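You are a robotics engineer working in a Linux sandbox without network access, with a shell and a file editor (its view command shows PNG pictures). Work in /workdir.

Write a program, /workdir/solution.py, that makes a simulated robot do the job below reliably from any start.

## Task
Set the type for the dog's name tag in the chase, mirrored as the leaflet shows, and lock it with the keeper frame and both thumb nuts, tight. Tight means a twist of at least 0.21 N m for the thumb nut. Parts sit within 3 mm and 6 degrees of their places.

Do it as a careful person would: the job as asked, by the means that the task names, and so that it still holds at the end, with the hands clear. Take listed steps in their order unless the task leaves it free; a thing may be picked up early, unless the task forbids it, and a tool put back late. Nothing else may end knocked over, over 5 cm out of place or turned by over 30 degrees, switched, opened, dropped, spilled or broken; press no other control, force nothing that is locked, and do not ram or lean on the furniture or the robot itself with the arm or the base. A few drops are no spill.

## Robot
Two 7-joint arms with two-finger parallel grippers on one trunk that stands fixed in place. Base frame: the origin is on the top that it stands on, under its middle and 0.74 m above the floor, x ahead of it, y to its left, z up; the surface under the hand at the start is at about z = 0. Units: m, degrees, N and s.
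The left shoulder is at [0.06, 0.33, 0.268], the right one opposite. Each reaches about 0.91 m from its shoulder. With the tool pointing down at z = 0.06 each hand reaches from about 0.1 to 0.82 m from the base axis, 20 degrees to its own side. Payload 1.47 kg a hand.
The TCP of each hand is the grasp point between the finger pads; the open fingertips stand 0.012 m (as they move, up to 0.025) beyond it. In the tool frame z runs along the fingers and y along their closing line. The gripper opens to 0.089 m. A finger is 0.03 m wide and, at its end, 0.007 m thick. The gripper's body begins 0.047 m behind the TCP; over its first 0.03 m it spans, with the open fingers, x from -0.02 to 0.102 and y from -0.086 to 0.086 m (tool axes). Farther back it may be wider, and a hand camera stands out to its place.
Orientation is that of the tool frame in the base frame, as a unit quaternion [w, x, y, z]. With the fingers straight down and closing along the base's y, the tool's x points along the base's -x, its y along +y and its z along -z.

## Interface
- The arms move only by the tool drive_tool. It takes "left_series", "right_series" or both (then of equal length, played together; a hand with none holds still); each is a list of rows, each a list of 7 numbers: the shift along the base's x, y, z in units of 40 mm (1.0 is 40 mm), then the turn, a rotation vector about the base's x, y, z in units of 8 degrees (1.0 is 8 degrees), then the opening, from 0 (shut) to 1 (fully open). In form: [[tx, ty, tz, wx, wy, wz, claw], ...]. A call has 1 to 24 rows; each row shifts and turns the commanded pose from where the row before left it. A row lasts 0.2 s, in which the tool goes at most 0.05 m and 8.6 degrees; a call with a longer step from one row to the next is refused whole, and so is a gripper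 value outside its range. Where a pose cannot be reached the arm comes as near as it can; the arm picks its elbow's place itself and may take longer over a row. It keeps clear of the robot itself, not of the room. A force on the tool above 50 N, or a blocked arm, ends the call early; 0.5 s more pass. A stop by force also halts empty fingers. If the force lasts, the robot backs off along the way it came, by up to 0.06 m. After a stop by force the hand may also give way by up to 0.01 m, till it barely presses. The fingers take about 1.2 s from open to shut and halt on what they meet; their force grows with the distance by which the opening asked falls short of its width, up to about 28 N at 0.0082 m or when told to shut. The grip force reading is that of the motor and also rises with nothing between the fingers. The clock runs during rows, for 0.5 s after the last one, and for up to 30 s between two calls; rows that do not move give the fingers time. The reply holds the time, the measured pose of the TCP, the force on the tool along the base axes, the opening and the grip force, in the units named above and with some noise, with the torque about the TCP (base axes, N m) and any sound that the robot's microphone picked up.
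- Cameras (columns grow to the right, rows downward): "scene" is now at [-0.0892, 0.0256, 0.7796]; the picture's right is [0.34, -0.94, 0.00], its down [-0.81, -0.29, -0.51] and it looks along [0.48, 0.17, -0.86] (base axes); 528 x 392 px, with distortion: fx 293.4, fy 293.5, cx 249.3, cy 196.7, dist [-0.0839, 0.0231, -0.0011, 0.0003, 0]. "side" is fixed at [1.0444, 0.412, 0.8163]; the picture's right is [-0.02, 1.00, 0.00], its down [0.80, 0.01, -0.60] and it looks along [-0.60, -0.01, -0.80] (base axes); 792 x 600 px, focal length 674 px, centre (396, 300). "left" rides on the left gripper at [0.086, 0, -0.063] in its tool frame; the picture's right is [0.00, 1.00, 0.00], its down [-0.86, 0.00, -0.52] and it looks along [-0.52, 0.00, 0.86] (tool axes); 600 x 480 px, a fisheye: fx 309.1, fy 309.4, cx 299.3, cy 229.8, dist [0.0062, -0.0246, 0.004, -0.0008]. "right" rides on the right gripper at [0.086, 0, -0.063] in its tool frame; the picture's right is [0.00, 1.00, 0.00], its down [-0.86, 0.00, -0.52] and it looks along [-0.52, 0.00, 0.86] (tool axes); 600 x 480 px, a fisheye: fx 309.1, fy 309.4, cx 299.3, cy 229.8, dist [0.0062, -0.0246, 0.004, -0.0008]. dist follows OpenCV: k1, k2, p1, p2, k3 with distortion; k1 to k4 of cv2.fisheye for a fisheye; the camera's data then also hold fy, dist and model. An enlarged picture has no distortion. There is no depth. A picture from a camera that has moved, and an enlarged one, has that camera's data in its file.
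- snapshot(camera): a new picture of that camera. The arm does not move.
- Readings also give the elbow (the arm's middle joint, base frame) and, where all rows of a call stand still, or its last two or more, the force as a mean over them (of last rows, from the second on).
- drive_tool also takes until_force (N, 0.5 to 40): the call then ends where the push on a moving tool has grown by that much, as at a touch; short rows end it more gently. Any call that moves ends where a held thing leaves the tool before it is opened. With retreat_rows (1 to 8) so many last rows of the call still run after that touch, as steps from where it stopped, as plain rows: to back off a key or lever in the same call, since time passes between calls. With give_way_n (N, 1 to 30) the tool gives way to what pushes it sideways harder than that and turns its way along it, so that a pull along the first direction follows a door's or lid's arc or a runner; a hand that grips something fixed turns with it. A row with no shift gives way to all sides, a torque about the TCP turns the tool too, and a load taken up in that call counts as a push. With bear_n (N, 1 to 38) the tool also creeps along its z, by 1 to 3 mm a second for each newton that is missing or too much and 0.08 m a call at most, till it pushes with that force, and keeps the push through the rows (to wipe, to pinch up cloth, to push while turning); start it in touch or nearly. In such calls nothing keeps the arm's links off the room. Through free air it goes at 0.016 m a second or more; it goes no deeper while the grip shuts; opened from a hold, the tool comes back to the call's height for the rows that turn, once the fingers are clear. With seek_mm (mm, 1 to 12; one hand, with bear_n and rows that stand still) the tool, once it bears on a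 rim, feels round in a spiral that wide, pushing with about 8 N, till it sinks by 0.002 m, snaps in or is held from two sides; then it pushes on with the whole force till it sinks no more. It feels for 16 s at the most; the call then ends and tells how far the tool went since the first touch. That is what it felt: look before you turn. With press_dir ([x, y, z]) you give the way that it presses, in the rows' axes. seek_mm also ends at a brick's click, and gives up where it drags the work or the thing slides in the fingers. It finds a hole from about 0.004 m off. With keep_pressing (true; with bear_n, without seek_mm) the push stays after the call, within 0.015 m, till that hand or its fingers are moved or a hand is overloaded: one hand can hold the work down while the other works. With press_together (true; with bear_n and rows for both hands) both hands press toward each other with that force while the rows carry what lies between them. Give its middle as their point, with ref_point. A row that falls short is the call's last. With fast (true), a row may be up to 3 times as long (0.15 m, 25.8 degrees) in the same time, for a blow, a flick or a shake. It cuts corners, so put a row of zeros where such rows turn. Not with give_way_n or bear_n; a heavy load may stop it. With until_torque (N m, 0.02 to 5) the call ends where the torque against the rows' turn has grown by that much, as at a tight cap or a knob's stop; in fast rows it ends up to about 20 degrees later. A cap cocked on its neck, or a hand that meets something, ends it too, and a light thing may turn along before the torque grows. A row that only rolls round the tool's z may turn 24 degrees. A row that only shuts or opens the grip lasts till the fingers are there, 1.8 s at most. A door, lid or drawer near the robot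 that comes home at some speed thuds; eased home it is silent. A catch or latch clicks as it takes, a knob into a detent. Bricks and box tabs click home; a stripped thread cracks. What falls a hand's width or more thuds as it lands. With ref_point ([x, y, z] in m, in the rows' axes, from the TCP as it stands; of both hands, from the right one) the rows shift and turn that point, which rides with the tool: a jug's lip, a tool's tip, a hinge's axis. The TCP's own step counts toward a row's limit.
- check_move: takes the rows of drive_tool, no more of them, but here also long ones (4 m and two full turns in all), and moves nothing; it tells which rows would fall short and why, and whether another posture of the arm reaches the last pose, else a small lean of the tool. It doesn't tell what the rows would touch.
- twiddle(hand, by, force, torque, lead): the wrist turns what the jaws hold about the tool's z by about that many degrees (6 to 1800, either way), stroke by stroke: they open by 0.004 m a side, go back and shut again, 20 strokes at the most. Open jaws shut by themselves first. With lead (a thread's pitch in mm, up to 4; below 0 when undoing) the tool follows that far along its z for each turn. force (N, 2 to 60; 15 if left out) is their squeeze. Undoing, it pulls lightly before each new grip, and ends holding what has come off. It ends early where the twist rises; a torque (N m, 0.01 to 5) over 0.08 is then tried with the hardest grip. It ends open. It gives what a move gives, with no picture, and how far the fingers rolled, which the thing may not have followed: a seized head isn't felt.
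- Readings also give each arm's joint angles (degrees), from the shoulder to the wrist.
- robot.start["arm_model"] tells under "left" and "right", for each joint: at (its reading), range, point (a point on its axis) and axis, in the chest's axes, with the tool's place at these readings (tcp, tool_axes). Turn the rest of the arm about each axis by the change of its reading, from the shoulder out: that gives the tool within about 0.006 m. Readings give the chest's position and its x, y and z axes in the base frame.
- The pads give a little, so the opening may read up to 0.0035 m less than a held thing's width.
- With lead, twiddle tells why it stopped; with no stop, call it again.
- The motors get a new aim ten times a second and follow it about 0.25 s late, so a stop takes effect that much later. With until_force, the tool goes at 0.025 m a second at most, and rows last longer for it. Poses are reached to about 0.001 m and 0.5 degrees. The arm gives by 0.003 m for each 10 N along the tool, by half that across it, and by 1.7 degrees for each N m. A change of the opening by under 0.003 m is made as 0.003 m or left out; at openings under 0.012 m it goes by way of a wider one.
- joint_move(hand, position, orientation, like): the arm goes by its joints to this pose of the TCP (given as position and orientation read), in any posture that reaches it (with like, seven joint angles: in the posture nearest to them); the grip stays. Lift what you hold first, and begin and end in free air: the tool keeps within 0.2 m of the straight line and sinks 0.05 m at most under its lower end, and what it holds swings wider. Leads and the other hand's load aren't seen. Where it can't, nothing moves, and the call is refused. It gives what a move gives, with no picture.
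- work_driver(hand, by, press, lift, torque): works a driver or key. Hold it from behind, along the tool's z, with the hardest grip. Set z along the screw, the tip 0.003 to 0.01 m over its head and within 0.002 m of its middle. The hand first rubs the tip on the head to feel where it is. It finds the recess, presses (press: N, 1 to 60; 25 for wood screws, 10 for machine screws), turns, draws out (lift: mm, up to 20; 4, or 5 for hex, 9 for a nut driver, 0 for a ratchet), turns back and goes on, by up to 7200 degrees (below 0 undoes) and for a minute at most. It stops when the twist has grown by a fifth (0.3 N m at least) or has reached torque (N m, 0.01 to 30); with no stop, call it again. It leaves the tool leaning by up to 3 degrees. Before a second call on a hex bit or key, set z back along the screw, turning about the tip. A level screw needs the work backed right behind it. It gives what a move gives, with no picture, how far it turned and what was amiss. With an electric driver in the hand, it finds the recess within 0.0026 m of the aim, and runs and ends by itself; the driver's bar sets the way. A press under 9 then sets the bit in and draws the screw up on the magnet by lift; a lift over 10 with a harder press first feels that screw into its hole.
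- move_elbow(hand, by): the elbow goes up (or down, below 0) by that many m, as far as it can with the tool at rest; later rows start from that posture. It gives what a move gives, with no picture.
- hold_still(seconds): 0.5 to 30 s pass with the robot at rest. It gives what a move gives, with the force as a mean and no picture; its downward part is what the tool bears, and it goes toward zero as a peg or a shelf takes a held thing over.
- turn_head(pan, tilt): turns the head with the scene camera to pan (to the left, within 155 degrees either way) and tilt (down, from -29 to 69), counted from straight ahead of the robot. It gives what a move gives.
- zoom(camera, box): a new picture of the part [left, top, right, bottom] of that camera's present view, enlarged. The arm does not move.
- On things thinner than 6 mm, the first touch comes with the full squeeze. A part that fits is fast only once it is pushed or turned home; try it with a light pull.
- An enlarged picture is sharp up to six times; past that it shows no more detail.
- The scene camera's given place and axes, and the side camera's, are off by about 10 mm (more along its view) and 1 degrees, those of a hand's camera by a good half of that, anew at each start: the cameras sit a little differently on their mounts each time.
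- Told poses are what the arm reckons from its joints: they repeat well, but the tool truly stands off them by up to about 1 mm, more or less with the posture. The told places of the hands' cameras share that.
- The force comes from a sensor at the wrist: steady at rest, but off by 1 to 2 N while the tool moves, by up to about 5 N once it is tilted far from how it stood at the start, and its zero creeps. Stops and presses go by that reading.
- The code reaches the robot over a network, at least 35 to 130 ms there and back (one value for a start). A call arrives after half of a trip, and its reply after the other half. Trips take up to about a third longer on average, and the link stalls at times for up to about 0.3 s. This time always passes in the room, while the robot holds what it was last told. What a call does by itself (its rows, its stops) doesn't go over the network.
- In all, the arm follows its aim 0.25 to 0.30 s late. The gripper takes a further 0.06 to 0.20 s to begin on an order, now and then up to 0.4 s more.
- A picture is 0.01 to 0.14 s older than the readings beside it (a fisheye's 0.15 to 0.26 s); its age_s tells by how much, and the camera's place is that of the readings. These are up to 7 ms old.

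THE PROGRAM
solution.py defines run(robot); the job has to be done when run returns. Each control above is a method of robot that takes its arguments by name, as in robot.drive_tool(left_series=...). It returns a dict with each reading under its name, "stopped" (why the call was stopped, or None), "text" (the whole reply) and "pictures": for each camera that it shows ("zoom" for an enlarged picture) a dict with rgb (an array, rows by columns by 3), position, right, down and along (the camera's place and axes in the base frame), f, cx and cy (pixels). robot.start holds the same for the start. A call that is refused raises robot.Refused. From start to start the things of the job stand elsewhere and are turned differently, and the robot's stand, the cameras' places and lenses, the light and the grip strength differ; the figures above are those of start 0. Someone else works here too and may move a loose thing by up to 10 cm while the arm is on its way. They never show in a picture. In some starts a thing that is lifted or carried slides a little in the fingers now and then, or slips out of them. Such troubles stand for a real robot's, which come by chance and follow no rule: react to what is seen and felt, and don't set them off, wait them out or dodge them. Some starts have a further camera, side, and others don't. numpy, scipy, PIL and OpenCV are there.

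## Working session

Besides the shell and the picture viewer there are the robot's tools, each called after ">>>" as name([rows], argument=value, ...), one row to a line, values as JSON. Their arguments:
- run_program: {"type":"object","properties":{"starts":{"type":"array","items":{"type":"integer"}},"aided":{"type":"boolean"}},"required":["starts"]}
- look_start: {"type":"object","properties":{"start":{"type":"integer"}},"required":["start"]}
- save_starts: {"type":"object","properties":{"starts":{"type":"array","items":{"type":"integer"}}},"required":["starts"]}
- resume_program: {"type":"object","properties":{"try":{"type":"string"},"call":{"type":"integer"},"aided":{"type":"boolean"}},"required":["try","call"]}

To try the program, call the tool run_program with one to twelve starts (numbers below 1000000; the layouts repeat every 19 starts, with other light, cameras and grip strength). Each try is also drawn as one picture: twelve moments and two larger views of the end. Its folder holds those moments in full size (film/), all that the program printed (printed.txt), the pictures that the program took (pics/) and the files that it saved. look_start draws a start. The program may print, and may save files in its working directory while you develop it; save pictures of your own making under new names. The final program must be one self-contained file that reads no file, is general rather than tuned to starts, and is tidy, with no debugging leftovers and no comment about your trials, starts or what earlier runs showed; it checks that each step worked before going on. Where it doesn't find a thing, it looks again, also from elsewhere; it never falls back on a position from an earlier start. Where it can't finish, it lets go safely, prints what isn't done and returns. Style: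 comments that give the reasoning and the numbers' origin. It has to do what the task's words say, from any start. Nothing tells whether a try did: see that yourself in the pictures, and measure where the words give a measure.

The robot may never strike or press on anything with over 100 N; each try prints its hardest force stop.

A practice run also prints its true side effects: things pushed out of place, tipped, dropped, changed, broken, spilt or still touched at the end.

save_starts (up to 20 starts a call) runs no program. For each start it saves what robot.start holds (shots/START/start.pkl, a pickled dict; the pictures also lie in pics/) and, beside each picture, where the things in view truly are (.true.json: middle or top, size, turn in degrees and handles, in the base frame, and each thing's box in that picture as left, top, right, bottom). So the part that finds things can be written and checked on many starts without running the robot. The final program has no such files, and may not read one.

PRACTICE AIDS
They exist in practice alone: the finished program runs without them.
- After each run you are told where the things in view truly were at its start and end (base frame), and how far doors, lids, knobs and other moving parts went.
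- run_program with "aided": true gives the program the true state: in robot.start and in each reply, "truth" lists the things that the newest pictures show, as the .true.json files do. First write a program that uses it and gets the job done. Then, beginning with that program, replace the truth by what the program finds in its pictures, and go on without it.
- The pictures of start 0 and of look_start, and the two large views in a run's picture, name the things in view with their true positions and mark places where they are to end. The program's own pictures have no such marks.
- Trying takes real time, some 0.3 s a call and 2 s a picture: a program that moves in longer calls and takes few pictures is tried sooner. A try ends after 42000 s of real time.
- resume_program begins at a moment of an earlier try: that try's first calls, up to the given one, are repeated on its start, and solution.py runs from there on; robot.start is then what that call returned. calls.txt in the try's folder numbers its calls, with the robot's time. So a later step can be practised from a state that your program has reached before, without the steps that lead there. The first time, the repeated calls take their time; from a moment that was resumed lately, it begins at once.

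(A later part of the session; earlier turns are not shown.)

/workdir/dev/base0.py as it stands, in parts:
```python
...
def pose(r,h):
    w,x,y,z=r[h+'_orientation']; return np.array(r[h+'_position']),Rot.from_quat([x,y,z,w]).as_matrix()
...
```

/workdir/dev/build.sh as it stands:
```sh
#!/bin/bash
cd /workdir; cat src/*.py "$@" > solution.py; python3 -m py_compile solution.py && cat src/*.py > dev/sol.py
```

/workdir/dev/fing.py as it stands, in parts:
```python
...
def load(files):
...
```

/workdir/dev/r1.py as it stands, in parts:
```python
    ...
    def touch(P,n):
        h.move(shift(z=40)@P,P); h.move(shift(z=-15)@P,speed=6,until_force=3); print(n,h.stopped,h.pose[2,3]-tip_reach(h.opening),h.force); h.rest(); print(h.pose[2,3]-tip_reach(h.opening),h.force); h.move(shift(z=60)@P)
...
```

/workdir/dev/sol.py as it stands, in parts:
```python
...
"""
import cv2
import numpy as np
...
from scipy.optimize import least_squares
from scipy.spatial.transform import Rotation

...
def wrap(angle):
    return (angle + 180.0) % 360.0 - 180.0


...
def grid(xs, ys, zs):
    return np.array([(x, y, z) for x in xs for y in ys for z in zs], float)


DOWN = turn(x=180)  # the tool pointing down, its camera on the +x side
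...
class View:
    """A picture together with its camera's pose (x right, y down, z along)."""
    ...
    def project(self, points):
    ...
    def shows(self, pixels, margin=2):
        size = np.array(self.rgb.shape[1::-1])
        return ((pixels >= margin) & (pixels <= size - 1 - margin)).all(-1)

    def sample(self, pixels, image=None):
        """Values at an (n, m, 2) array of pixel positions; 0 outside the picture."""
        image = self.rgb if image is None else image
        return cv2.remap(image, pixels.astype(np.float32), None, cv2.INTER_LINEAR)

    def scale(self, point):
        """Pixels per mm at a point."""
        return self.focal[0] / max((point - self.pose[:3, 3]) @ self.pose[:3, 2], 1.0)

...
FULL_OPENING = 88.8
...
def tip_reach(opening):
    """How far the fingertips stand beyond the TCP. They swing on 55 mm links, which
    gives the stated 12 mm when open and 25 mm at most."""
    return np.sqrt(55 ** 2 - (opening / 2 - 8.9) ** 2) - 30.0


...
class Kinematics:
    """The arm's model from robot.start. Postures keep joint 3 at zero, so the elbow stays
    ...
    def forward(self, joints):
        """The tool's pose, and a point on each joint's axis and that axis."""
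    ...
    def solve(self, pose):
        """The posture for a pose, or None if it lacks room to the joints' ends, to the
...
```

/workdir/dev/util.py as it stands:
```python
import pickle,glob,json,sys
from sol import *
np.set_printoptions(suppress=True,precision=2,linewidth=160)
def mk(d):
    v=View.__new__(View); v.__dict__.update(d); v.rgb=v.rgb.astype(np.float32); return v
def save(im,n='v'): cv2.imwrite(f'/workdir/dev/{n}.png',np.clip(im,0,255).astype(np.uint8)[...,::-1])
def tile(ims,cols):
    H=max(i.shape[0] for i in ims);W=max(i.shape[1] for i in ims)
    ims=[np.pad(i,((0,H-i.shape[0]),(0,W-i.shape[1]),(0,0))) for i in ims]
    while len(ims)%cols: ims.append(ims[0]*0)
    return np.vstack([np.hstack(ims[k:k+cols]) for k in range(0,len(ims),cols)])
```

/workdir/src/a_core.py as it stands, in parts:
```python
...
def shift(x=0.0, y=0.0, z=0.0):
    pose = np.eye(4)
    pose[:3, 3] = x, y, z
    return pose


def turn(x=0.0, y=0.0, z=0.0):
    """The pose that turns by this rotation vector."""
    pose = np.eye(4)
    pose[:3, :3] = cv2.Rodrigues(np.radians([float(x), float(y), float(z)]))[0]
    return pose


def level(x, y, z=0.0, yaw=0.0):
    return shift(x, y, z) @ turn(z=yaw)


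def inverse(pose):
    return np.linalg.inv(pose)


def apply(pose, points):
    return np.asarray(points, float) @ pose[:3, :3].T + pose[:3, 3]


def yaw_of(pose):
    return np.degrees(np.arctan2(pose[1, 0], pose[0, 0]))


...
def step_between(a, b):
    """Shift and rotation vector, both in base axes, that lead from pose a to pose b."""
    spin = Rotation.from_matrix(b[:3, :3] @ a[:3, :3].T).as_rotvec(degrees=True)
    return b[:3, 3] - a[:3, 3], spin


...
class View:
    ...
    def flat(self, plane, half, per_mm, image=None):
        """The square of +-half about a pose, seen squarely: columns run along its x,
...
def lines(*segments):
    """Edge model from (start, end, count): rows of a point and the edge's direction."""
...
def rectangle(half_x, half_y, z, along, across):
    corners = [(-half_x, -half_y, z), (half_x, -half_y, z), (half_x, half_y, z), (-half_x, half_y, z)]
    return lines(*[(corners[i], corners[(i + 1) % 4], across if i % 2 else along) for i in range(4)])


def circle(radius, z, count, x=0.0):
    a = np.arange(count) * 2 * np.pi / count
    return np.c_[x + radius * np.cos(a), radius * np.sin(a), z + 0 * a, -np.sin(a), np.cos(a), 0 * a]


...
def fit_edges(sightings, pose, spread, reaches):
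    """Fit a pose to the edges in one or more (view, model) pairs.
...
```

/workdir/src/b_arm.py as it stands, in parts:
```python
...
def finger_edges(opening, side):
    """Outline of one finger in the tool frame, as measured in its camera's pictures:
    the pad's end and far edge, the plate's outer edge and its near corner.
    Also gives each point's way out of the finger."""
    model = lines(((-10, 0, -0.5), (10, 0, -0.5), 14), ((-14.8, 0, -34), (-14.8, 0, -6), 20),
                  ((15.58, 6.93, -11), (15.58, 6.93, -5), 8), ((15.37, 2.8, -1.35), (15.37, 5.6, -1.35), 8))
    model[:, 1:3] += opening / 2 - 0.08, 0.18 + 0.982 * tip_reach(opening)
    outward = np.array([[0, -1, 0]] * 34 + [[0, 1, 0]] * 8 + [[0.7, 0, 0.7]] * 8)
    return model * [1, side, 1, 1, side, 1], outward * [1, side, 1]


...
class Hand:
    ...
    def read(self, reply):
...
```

View /workdir/dev/v.png

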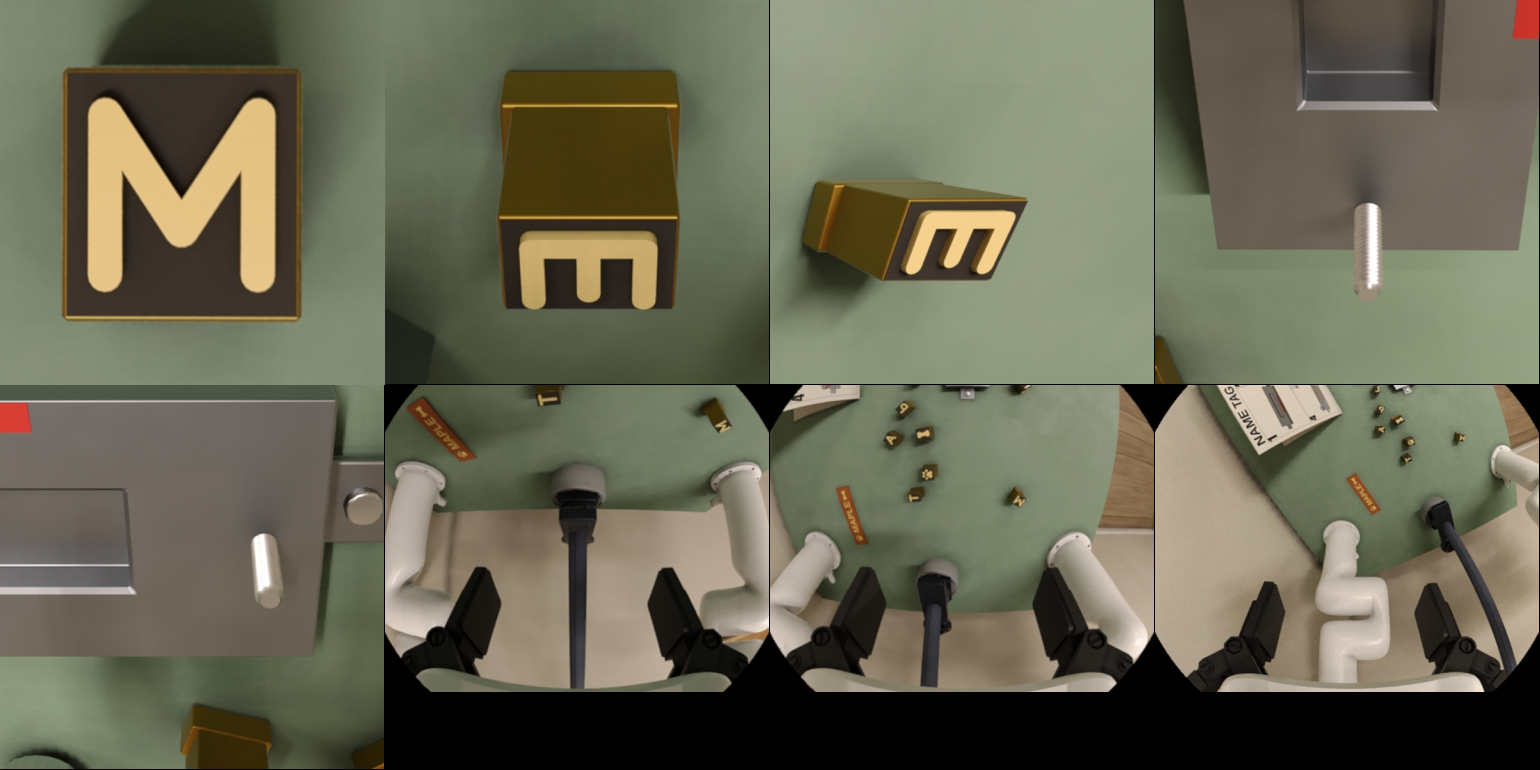

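```bash
cd /workdir/dev
cat > t.py <<'E'
from util import *
L=[(n,mk(v),T) for n,v,T in pickle.load(open('../runs/008_start4/log.pkl','rb'))]
E=[(v,T) for n,v,T in L if n=='E']; T0=E[0][1]
def model(g):
    a,b,r,w,d,zb,zf,df=g
    return lines(((-a,b+r,0),(a,b+r,0),6),((-a,-b-r,0),(a,-b-r,0),6),((a+r,-b,0),(a+r,b,0),8),((-a,b-r,0),(a-2,b-r,0),6),((-a,-b+r,0),(a-2,-b+r,0),6),((a-r,2,0),(a-r,5,0),4),((a-r,-2,0),(a-r,-5,0),4),((-a-r,b-.2,0),(-a-r,b+.2,0),2),((-a-r,-b-.2,0),(-a-r,-b+.2,0),2))
g=np.array([4.2,6.8,1.5,7.6,10.9,-1.5,-28,13])
for v,_ in E:
    T,s=fit_edges([(v,model(g))],T0@shift(0,-1.5,33),[3,3,3,0,0,3],[1.4,1.,.5,.3]); print(apply(inverse(T0),v.pose[:3,3]),apply(inverse(T0),T[:3,3]),yaw_of(T),s)
# side view: rectify the +x face
v=E[3][0]; T,s=fit_edges([(v,model(g))],T0@shift(0,-1.5,33),[3,3,3,0,0,3],[1.4,1.,.5,.3])
def tri(obs):
    A=[];B=[]
    for v,uv in obs:
        d=v.pose[:3,:3]@np.r_[(np.array(uv)-v.centre)/v.focal,1]; d/=np.linalg.norm(d); M=np.eye(3)-np.outer(d,d); A.append(M);B.append(M@v.pose[:3,3])
    return np.linalg.lstsq(np.vstack(A),np.concatenate(B),rcond=None)[0]
def ticks(im,k,st=5):
    im=im[::-1].copy(); c=im.shape[0]//2
    for i in range(-40,41,st):
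        for j in range(-40,41,st): cv2.circle(im,(c+k*i,c+k*j),1,(255,0,0) if i or j else (0,255,255),-1)
    return im
ims=[ticks(v.flat(T@shift(7.65,0,-15)@turn(y=90)@turn(z=90),25,10),10)]
M=np.vstack([rectangle(113.5,35,0,40,14),lines(((-50,-28.1,0),(50,-28.1,0),20),((-50.1,-29,0),(-50.1,-34,0),3),((50.1,-29,0),(50.1,-34,0),3))])
ch=[v for n,v,T in L if n=='chase']; Cs=[]
for v in [v for n,v,T in L if n=='chaseall']:
    C,s=fit_edges([(v,M)],level(517,-68,20),[10,10,3,1,1,3],[6,3,1.5,.7]); print(C[:3,3],step_between(np.eye(4),C)[1],s); Cs.append(C)
ims.append(ticks(ch[1].flat(Cs[1]@shift(-100,0,10)@turn(x=90),25,10),10))
ims.append(ticks(ch[0].flat(Cs[0]@shift(-68.25,0,0)@turn(y=90)@turn(z=90),25,10),10))
ims.append(ticks(ch[0].flat(Cs[0]@shift(-80,0,0),25,10),10))
ims.append(ticks(ch[1].flat(Cs[1]@shift(-80,0,0),25,10),10))
ims.append(ticks(ch[2].flat(Cs[2]@shift(80,0,0),25,10),10))
save(tile(ims,3))
E
python3 t.py
```

```text
[ -1.11  -1.74 153.41] [-0.83 -0.57 33.27] -49.903868682921505 1.0
[ -1.72  -2.15 118.61] [-0.96 -0.53 33.41] -49.89929066677792 1.0
[ -1.84  -2.3  198.4 ] [-0.81 -0.52 32.93] -49.99401829546796 1.0
[ 79.09  -1.68 118.22] [ 1.84 -0.63 33.74] -49.85988790493548 0.7727272727272727
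[ 49.09  -1.97 118.21] [-0.92 -0.65 33.44] -49.92739317323707 1.0
[ 18.47  68.11 118.41] [-0.64 -0.76 33.82] -49.958239655608075 1.0
[ 18.98 -71.61 118.51] [-0.91 -0.64 33.7 ] -49.9023666568235 1.0
[517.49 -68.85  19.11] [0.18 0.56 0.07] 0.8507462686567164
[519.27 -68.25  20.12] [0.08 0.17 0.18] 0.9776119402985075
[517.97 -69.21  18.63] [-0.15  0.7   0.04] 0.746268656716418
```

View /workdir/dev/v.png

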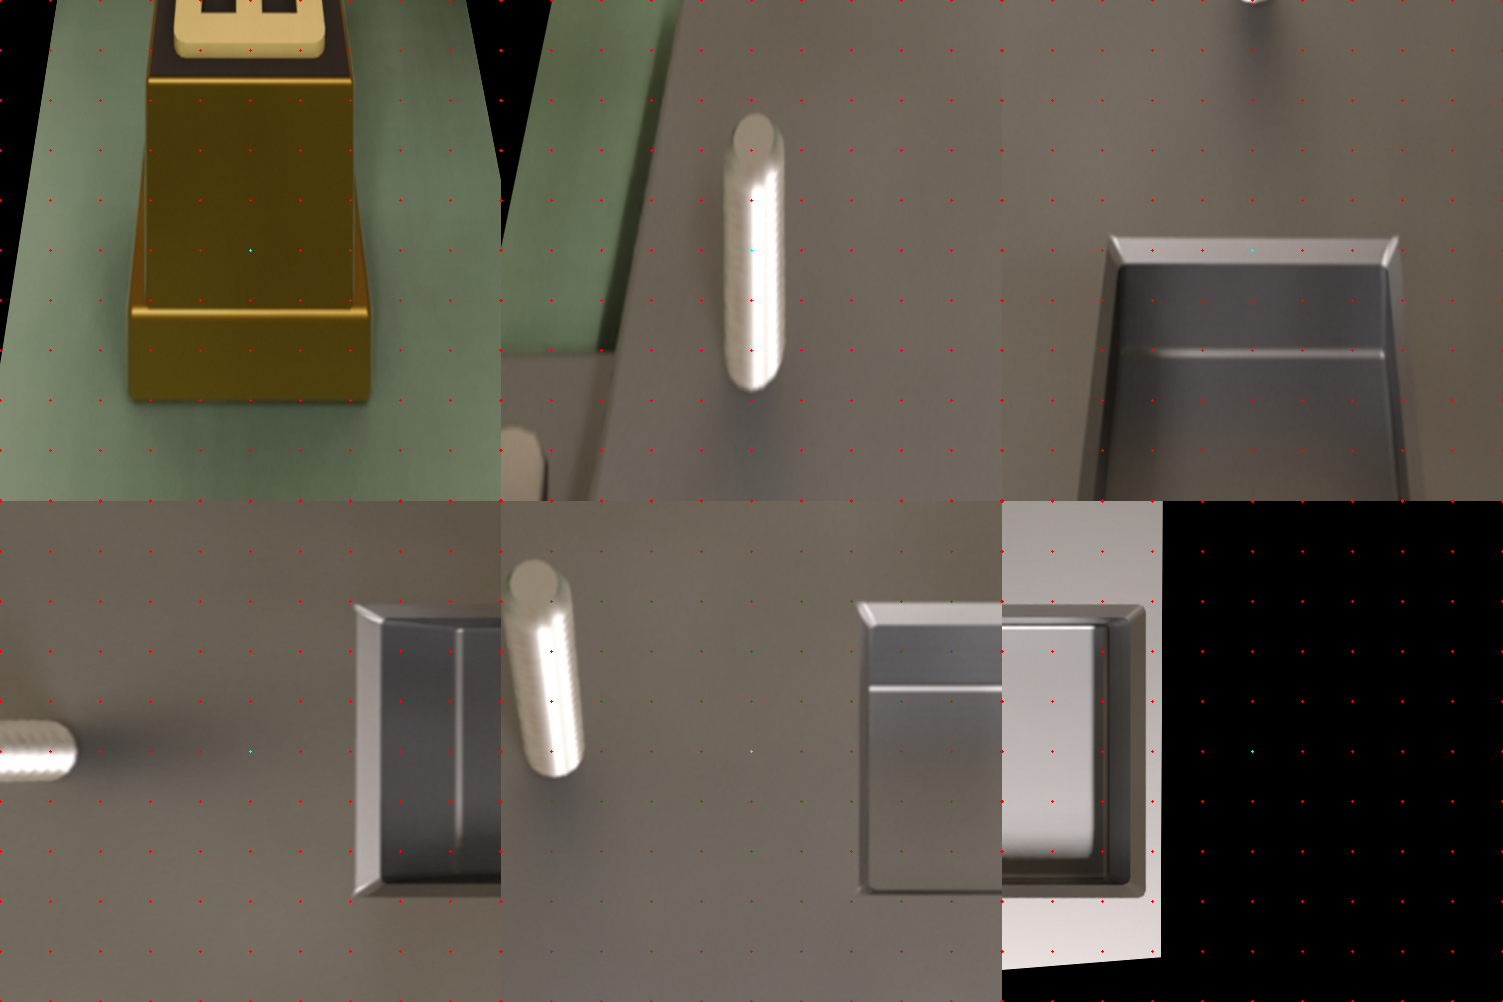

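```bash
cd /workdir
sed -i 's/0.18 + 0.982 \* tip_reach(opening)/0.982 * tip_reach(opening) - 1.6/' src/b_arm.py
cat > src/c_vision.py <<'E'

# ---------------------------------------------------------------- the parts
# Sizes were measured in enlarged hand-camera pictures and by touch. A loose part's frame
# lies in the middle of its underside. The chase's lies in the middle of its top, with x
# along the slot and the red FRONT stripe toward -y; a set block has the chase's axes.

ROW = ('bone', 'E', 'L', 'P', 'A', 'M', 'paw')  # the leaflet's order, seen from the front
WIDTH = {'bone': 25, 'E': 15.5, 'L': 14, 'P': 17, 'A': 19, 'M': 21, 'paw': 22, 'T': 18}
BLOCK_HEIGHT, BODY_DEPTH, FOOT_DEPTH, FOOT_HEIGHT = 35.6, 21.7, 25.7, 9.6
CHASE_HEIGHT, HALF_LENGTH, SLOT_DEPTH, STUD_X, STUD_HEIGHT = 22.0, 113.25, 10.0, 99.75, 22.0
KEEPER_WIDTH, KEEPER_HEIGHT, REST_HEIGHT = 50.0, 8.0, 12.0
NUT_WIDTH, NUT_HEIGHT = 28.0, 14.0

# The raised, mirrored faces as strokes with round ends: (radius, corner, corner, ...).
GLYPHS = {
    'E': [(1.5, (-4.2, 6.8), (4.2, 6.8), (4.2, -6.8), (-4.2, -6.8)), (1.5, (-3.05, 0), (4.2, 0))],
    'L': [(1.5, (3.7, 6.8), (3.7, -6.8), (-3.7, -6.8))],
    'P': [(1.5, (4.55, -6.8), (4.55, 6.8), (-0.6, 6.8), (-2.5, 6.3), (-3.85, 4.9), (-4.35, 3.0),
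           (-3.85, 1.15), (-2.5, -0.25), (-0.6, -0.75), (4.55, -0.75))],
    'A': [(1.5, (-5.8, -6.8), (0, 6.8), (5.8, -6.8)), (1.5, (-4, -2.8), (4, -2.8))],
    'M': [(1.5, (-6.55, -6.8), (-6.55, 6.8), (0, -3.0), (6.55, 6.8), (6.55, -6.8))],
    'T': [(1.5, (-5.15, 6.8), (5.15, 6.8)), (1.5, (0, 6.8), (0, -6.8))],
    'bone': [(3.1, (-6.85, 0), (6.85, 0))] + [(3.07, (x, y), (x, y)) for x in (-6.85, 6.85) for y in (-2.2, 2.2)],
    'paw': [(r, (s * x, y), (s * x, y)) for s in (-1, 1)
            for r, x, y in ((2.3, 2.64, 6.8), (2.2, 6.5, 2.0), (3.85, 0, -1.55), (3.1, 2.85, -4.65))],
}


def glyph_distance(name, xy):
    """Distance from a glyph's outline, below zero inside it."""
    best = np.full(xy.shape[:-1], np.inf)
    for radius, *corners in GLYPHS[name]:
        for a, b in zip(np.array(corners), np.array(corners[1:])):
            t = np.clip((xy - a) @ (b - a) / ((b - a) @ (b - a) + 1e-9), 0, 1)
            best = np.minimum(best, np.linalg.norm(xy - a - t[..., None] * (b - a), axis=-1) - radius)
    return best


def face_pattern(name, per_mm):
    """Points on the top of a block or nut, and how bright each one is."""
    half = (9, 9) if name == 'nut' else (WIDTH[name] / 2 - 0.7, BODY_DEPTH / 2 - 0.6)
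    xy = np.dstack(np.meshgrid(*[np.arange(-int(h * per_mm), int(h * per_mm) + 1) / per_mm for h in half]))
    inside = np.linalg.norm(xy, axis=2) - 3.3 if name == 'nut' else -glyph_distance(name, xy)
    return xy, np.clip(0.5 + inside / 1.2, 0, 1).astype(np.float32)


def glyph_edges(name):
    xy = face_pattern(name, 10)[0]
    distance = glyph_distance(name, xy)
    contours = cv2.findContours((distance < 0).astype(np.uint8), cv2.RETR_LIST, cv2.CHAIN_APPROX_NONE)[0]
    col, row = np.vstack([c[::8, 0] for c in contours]).T
    normal = np.dstack(np.gradient(distance, 0.1)[::-1])[row, col]
    points = xy[row, col] - normal * distance[row, col, None]
    model = np.c_[points, np.full(len(row), BLOCK_HEIGHT), -normal[:, 1], normal[:, 0], 0 * row]
    return model[np.linalg.norm(normal, axis=1) > 0.97]  # leaves out the inner corners


EDGES = {name: glyph_edges(name) for name in GLYPHS}
EDGES['nut'] = np.vstack([circle(3.3, NUT_HEIGHT, 24), circle(13.2, NUT_HEIGHT, 48)])
EDGES['keeper'] = np.vstack([rectangle(HALF_LENGTH, KEEPER_WIDTH / 2, KEEPER_HEIGHT, 36, 10),
                             rectangle(68.4, 11.8, KEEPER_HEIGHT, 20, 8),
                             circle(3.6, KEEPER_HEIGHT, 8, STUD_X), circle(3.6, KEEPER_HEIGHT, 8, -STUD_X)])
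EDGES['chase'] = np.vstack([rectangle(HALF_LENGTH, 35, 0, 40, 14),
                            lines(((-50, -28.1, 0), (50, -28.1, 0), 24), ((-50, -29, 0), (-50, -34, 0), 5),
                                  ((50, -29, 0), (50, -34, 0), 5))])


def size_of(name):
    if name in GLYPHS:
        return WIDTH[name], FOOT_DEPTH, BLOCK_HEIGHT
    return (NUT_WIDTH, NUT_WIDTH, NUT_HEIGHT) if name == 'nut' else (2 * HALF_LENGTH, KEEPER_WIDTH, KEEPER_HEIGHT)


def corners_of(name, pose, margin=0.0):
    x, y, z = size_of(name)
    return apply(pose, grid([-x / 2 - margin, x / 2 + margin], [-y / 2 - margin, y / 2 + margin], [0, z]))


def place_in_row(name):
    """A block's pose in the chase's frame: the row is centred, with 0.15 mm between feet."""
    widths = [WIDTH[n] + 0.15 for n in ROW]
    i = ROW.index(name)
    return shift(sum(widths[:i]) + widths[i] / 2 - sum(widths) / 2, 0, -SLOT_DEPTH)


class Part:
    """A loose thing and where it was last seen."""

    def __init__(self, name, pose, score=1.0):
        self.name, self.pose, self.score = name, pose, score


# ---------------------------------------------------------------- finding them

def hues(view):
    """Per pixel log(red / green) and log(blue / green), less the same for the green table,
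    which takes out the camera's colour cast and the shadows."""
    smooth = np.log(cv2.GaussianBlur(view.rgb, (0, 0), 1.0) + 8)
    hue = smooth[..., ::2] - smooth[..., 1:2]
    greenness = -hue.max(2)
    return hue - np.median(hue[greenness >= np.percentile(greenness, 80)], axis=0)


def colour_masks(view):
    """Which pixels have the colour of the table, of brass, of the keeper and of the stripe."""
    red, blue = hues(view).transpose(2, 0, 1)
    masks = {'table': (np.abs(red) < 0.13) & (np.abs(blue) < 0.25) & (red + blue < 0.2),
             'brass': (red > 0.15) & (red < 0.75) & (red - blue > 0.4),
             'blue': (blue > 0.35) & (blue - red > 0.55),
             'red': (red > 0.5) & (blue > -0.08)}
    return {name: mask.astype(np.float32) for name, mask in masks.items()}


def blobs(mask, plane, per_mm, close=1.0):
    """The patches of a mask made by View.flat: (pose, length, width, area) of each."""
    size = 2 * int(close * per_mm) + 1
    mask = cv2.morphologyEx((mask > 0.5).astype(np.uint8), cv2.MORPH_CLOSE, np.ones((size, size)))
    for contour in cv2.findContours(mask, cv2.RETR_EXTERNAL, cv2.CHAIN_APPROX_SIMPLE)[0]:
        middle, (a, b), angle = cv2.minAreaRect(contour)
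        x, y = (np.array(middle) - len(mask) // 2) / per_mm
        yield (plane @ level(x, y, 0, angle if a >= b else angle + 90), max(a, b) / per_mm,
               min(a, b) / per_mm, cv2.contourArea(contour) / per_mm ** 2)


def peaks(image, floor, radius):
    """Local maxima of a View.flat image, strongest first, in pixels from its middle."""
    image = image.copy()
    while True:
        _, value, _, spot = cv2.minMaxLoc(image)
        if value < floor:
            return
        cv2.circle(image, spot, int(radius), -1.0, -1)
        yield np.array(spot) - len(image) // 2, value


def share_in(view, mask, points):
    return float(view.sample(view.project(points)[None], mask).mean())


PATTERNS = {name: face_pattern(name, 1.5)[1] for name in (*GLYPHS, 'nut')}


def read_glyph(view, plane, half=26):
    """The glyph that best matches near a plane's origin: score, name and its face's pose."""
    wide = view.flat(plane, 1.42 * half, 1.5, view.rgb[..., :2].mean(2))
    middle, keep = len(wide) // 2, int(half * 1.5)
    best = (-1.0, None, None)
    for angle in range(0, 360, 6):
        turned = cv2.warpAffine(wide, cv2.getRotationMatrix2D((middle, middle), angle, 1), wide.shape)
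        turned = turned[middle - keep:middle + keep + 1, middle - keep:middle + keep + 1]
        for name in GLYPHS:
            match = cv2.matchTemplate(turned, PATTERNS[name], cv2.TM_CCOEFF_NORMED)
            _, score, _, spot = cv2.minMaxLoc(match)
            if score > best[0]:
                x, y = (np.array(spot) - np.array(match.shape[::-1]) // 2) / 1.5
                best = score, name, plane @ turn(z=angle) @ shift(x, y)
    return best


def find_blocks(view, masks, centre, half):
    """Standing blocks. The leather tag bears the same signs, but on brown, not on black,
    and has no brass sides; so brass is looked for first and then read."""
    plane = level(*centre, BLOCK_HEIGHT)
    brass = cv2.GaussianBlur(view.flat(plane @ shift(z=-6), half, 1.0, masks['brass']), (0, 0), 8)
    brass[brass < cv2.dilate(brass, np.ones((15, 15)))] = 0
    for spot, _ in peaks(brass, 0.25, 22):
        near = plane @ shift(*spot)
        if share_in(view, masks['brass'], apply(near, circle(42, -10, 24)[:, :3])) > 0.45:
            continue  # the wooden floor
        score, name, face = read_glyph(view, near)
        xy, bright = face_pattern(name, 1.0)
        colours = view.sample(view.project(apply(face, np.dstack([xy, 0 * bright]))))
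        ground, sign = np.median(colours[bright < 0.1], 0), np.median(colours[bright > 0.9], 0)
        if score > 0.6 and ground[0] < 0.62 * sign[0]:
            yield Part(name, face @ shift(z=-BLOCK_HEIGHT), score)


def find_nuts(view, masks, centre, half):
    """A nut is a grey disc with a black hole, and table round it."""
    plane = level(*centre, NUT_HEIGHT)
    grey = view.rgb.mean(2)
    match = cv2.matchTemplate(view.flat(plane, half + 9, 1.5, grey), PATTERNS['nut'], cv2.TM_CCOEFF_NORMED)
    for spot, score in peaks(match, 0.72, 20):
        top = plane @ shift(*spot / 1.5)
        hole, disc, around = (apply(top, circle(r, z, 24)[:, :3]) for r, z in ((1, 0), (9.5, 0), (23, -7)))
        coloured = sum(share_in(view, masks[m], disc) for m in ('table', 'blue', 'red', 'brass'))
        if (share_in(view, grey, hole) < 0.6 * share_in(view, grey, disc) and coloured < 0.3
                and share_in(view, masks['table'], around) > 0.45):
            yield Part('nut', top @ shift(z=-NUT_HEIGHT), score)


def find_keeper(view, masks, centre, half):
    plane = level(*centre, REST_HEIGHT + KEEPER_HEIGHT)
    for pose, length, width, _ in blobs(view.flat(plane, half, 1.0, masks['blue']), plane, 1.0, 4):
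        if 205 < length < 260 and 40 < width < 75:
            yield Part('keeper', pose @ shift(z=-KEEPER_HEIGHT))


def scan(view, centre, half):
    """All loose parts that a picture shows within a square on the table."""
    masks = colour_masks(view)
    return [*find_blocks(view, masks, centre, half), *find_nuts(view, masks, centre, half)]


def find_chase(view, centre, half):
    """The chase's pose from its red stripe; the grey body lies behind the stripe."""
    masks, plane = colour_masks(view), level(*centre, CHASE_HEIGHT)
    body, beyond = grid(range(-100, 101, 20), [-20, 0, 25], [0]), grid(range(-100, 101, 20), [-55, 65], [0])
    best, found = 1.2, None
    for stripe, length, width, _ in blobs(view.flat(plane, half, 1.0, masks['red']), plane, 1.0):
        if 80 < length < 120 and width < 22:
            for flip in (0, 180):
                pose = stripe @ turn(z=flip) @ shift(y=31.5)
                score = (1 - share_in(view, masks['table'] + masks['brass'], apply(pose, body))
                         + share_in(view, masks['table'], apply(pose, beyond)))
                if score > best:
                    best, found = score, pose
    return found


def find_leaflet(view, chase):
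    """The easel's pose: the middle of the sheet's lower edge, with y pointing behind it.
    The sheet (420 wide, rising 265 over 134) is laid where it has most paper just
    inside its outline and table just outside."""
    table = colour_masks(view)['table']
    grey = view.rgb.mean(2)
    paper = np.clip(grey / np.median(grey[table > 0]) - 0.5, 0, 1) * (1 - table)
    contrast = cv2.GaussianBlur(paper - table, (0, 0), 1.0)
    slope = np.array([[1, 0, 0], [0, 134 / 297, 265 / 297], [0, 0, 0]])
    inner = np.vstack([grid(range(-200, 201, 25), [8], [0]), grid([-202, 202], range(20, 291, 30), [0])]) @ slope
    outer = np.vstack([grid(range(-200, 201, 25), [-12], [0]), grid([-222, 222], range(10, 131, 30), [0]) @ slope])

    def score(x, y, yaw):
        spots = grid(x, y, [0])[:, None]
        value = sum(sign * view.sample(view.project(apply(turn(z=yaw), points) + spots), contrast).mean(1)
                    for sign, points in ((1, inner), (-1, outer)))
        return value.max(), *spots[value.argmax(), 0, :2], yaw

    # It faces whoever works at the chase's front.
    _, x, y, yaw = max(score(range(-100, 1000, 10), range(-700, 700, 10), yaw_of(chase) + a) for a in range(-45, 46, 3))
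    fine = np.arange(-15, 16, 3)
    value, x, y, yaw = max(score(x + fine, y + fine, yaw + a) for a in range(-3, 4))
    return level(x, y, 0, yaw) if value > 0.9 else None


def visible_edges(name, pose, view):
    """A part's edge model for one view. A glyph's walls are almost as bright as its
    face, so edges whose wall is turned to the camera are left out."""
    model = EDGES[name]
    if name in GLYPHS:
        sight = apply(inverse(pose), view.pose[:3, 3]) - model[:, :3]
        return model[(sight[:, 0] * model[:, 4] - sight[:, 1] * model[:, 3]) < 0.12 * sight[:, 2]]
    return model


def refine(name, pose, views, spread, reaches):
    """Fit a part to those of its edges that lie within the pictures."""
    sightings = []
    for view in views:
        model = visible_edges(name, pose, view)
        model = model[view.shows(view.project(apply(pose, model[:, :3])), 8)]
        if len(model) >= 10:
            sightings.append((view, model))
    return fit_edges(sightings, pose, spread, reaches) if sightings else (pose, 0.0)

E
dev/build.sh; cd dev; cat >> util.py <<'E'
def truth(s):
    T={}
    for f in glob.glob(f'/workdir/shots/{s%19}/pics/*.true.json'):
        for t in json.load(open(f))['things']: T[(t['name'],tuple(t['centre']))]=t
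    out=[]
    for t in T.values():
        n=t['name'].replace(' block','').replace('letter ','').replace('thumb ','').replace(' frame','')
        out.append((n.upper() if len(n)==1 else n,level(t['centre'][0]*1000,t['centre'][1]*1000,t['foot_top_z'][0]*1000,t['yaw'])))
    return out
def start(s): return pickle.load(open(f'/workdir/shots/{s}/start.pkl','rb'))
E
cat > t.py <<'E'
from util import *
import time
for s in list(range(19))+[19,20,33]:
    v=View(start(s)['pictures']['scene']); t0=time.time(); T=dict(truth(s))
    C=find_chase(v,(400,0),650); K=list(find_keeper(v,colour_masks(v),(400,0),650))
    Lf=find_leaflet(v,C) if C is not None else None
    print(s,None if C is None else (C[:2,3],round(yaw_of(C),1)),[(k.pose[:2,3]-T['keeper'][:2,3]) for k in K],None if Lf is None else ((inverse(T['leaflet'])@Lf)[:2,3],round(wrap(yaw_of(Lf)-yaw_of(T['leaflet'])),1)),round(time.time()-t0,1))
E
python3 t.py | sed 's/np.float64//g;s/array//g'
```

```text
0 (([375.77, 265.23]), (-135.0)) [([16.63, 21.  ])] (([-28.12, -98.48]), (1.0)) 2.8
1 (([ 229.27, -200.73]), (-45.0)) [([-26.31,   4.74])] (([ -19.2 , -104.05]), (0.0)) 2.7
2 (([359.52, 239.98]), (-135.0)) [([4.74, 1.87])] (([ -1.42, -96.25]), (-0.0)) 2.8
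3 (([356.77, 260.23]), (-135.0)) [([-6.68, 15.41])] (([  -6.63, -106.2 ]), (1.0)) 2.9
4 None [([ 8.08, -6.1 ])] None 0.4
5 (([ 242.77, -214.73]), (-45.0)) [([-13.83,  -8.78])] (([  -0.9 , -106.94]), (1.0)) 2.6
6 (([ 320.27, -187.23]), (-45.0)) [] (([-10.39, -79.48]), (1.0)) 2.8
7 (([362.77, 256.23]), (-135.0)) [([-2.48,  4.28])] (([ -9.01, -95.91]), (1.0)) 2.7
8 (([ 319.82, -225.59]), (-44.3)) [([ -4.1 , -18.03])] (([   7.85, -109.34]), (0.7)) 2.8
9 (([369.02, 237.48]), (-135.0)) [([10.73, -7.87])] (([ -8.2 , -79.71]), (1.0)) 2.9
10 None [] None 0.4
11 (([ 319.02, -207.48]), (-45.0)) [([-0.7 , -0.51])] (([ -5.32, -93.23]), (0.0)) 2.8
12 (([ 330.77, -208.23]), (-45.0)) [([12.1 , -0.53])] (([  8.01, -85.26]), (1.0)) 3.0
13 (([ 320.82, -193.35]), (-43.3)) [([ 7.09, 16.01])] (([-11.54, -77.08]), (-0.3)) 2.8
14 None [([ 25.44, -28.41])] None 0.4
15 (([ 332.08, -195.03]), (-47.1)) [([ 8.01, 10.24])] (([  0.14, -73.  ]), (-1.1)) 2.8
16 (([ 252.1 , -201.35]), (-45.6)) [([-1.22,  0.41])] (([  6.6 , -86.01]), (-0.6)) 2.9
17 (([ 320.72, -228.5 ]), (-43.3)) [([ -0.13, -23.87])] (([  11.21, -111.8 ]), (-0.3)) 2.8
18 (([ 327.4 , -217.49]), (-44.2)) [([  8.07, -13.39])] (([ 11.35, -93.17]), (0.8)) 2.8
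19 (([364.77, 243.23]), (-135.0)) [([7.6 , 1.28])] (([ -7.3 , -90.31]), (1.0)) 2.8
20 (([ 244.76, -196.59]), (-46.1)) [([-6.33,  5.08])] (([ -8.81, -90.26]), (-1.1)) 2.7
33 None [([-15.35,  -7.45])] None 0.4
```

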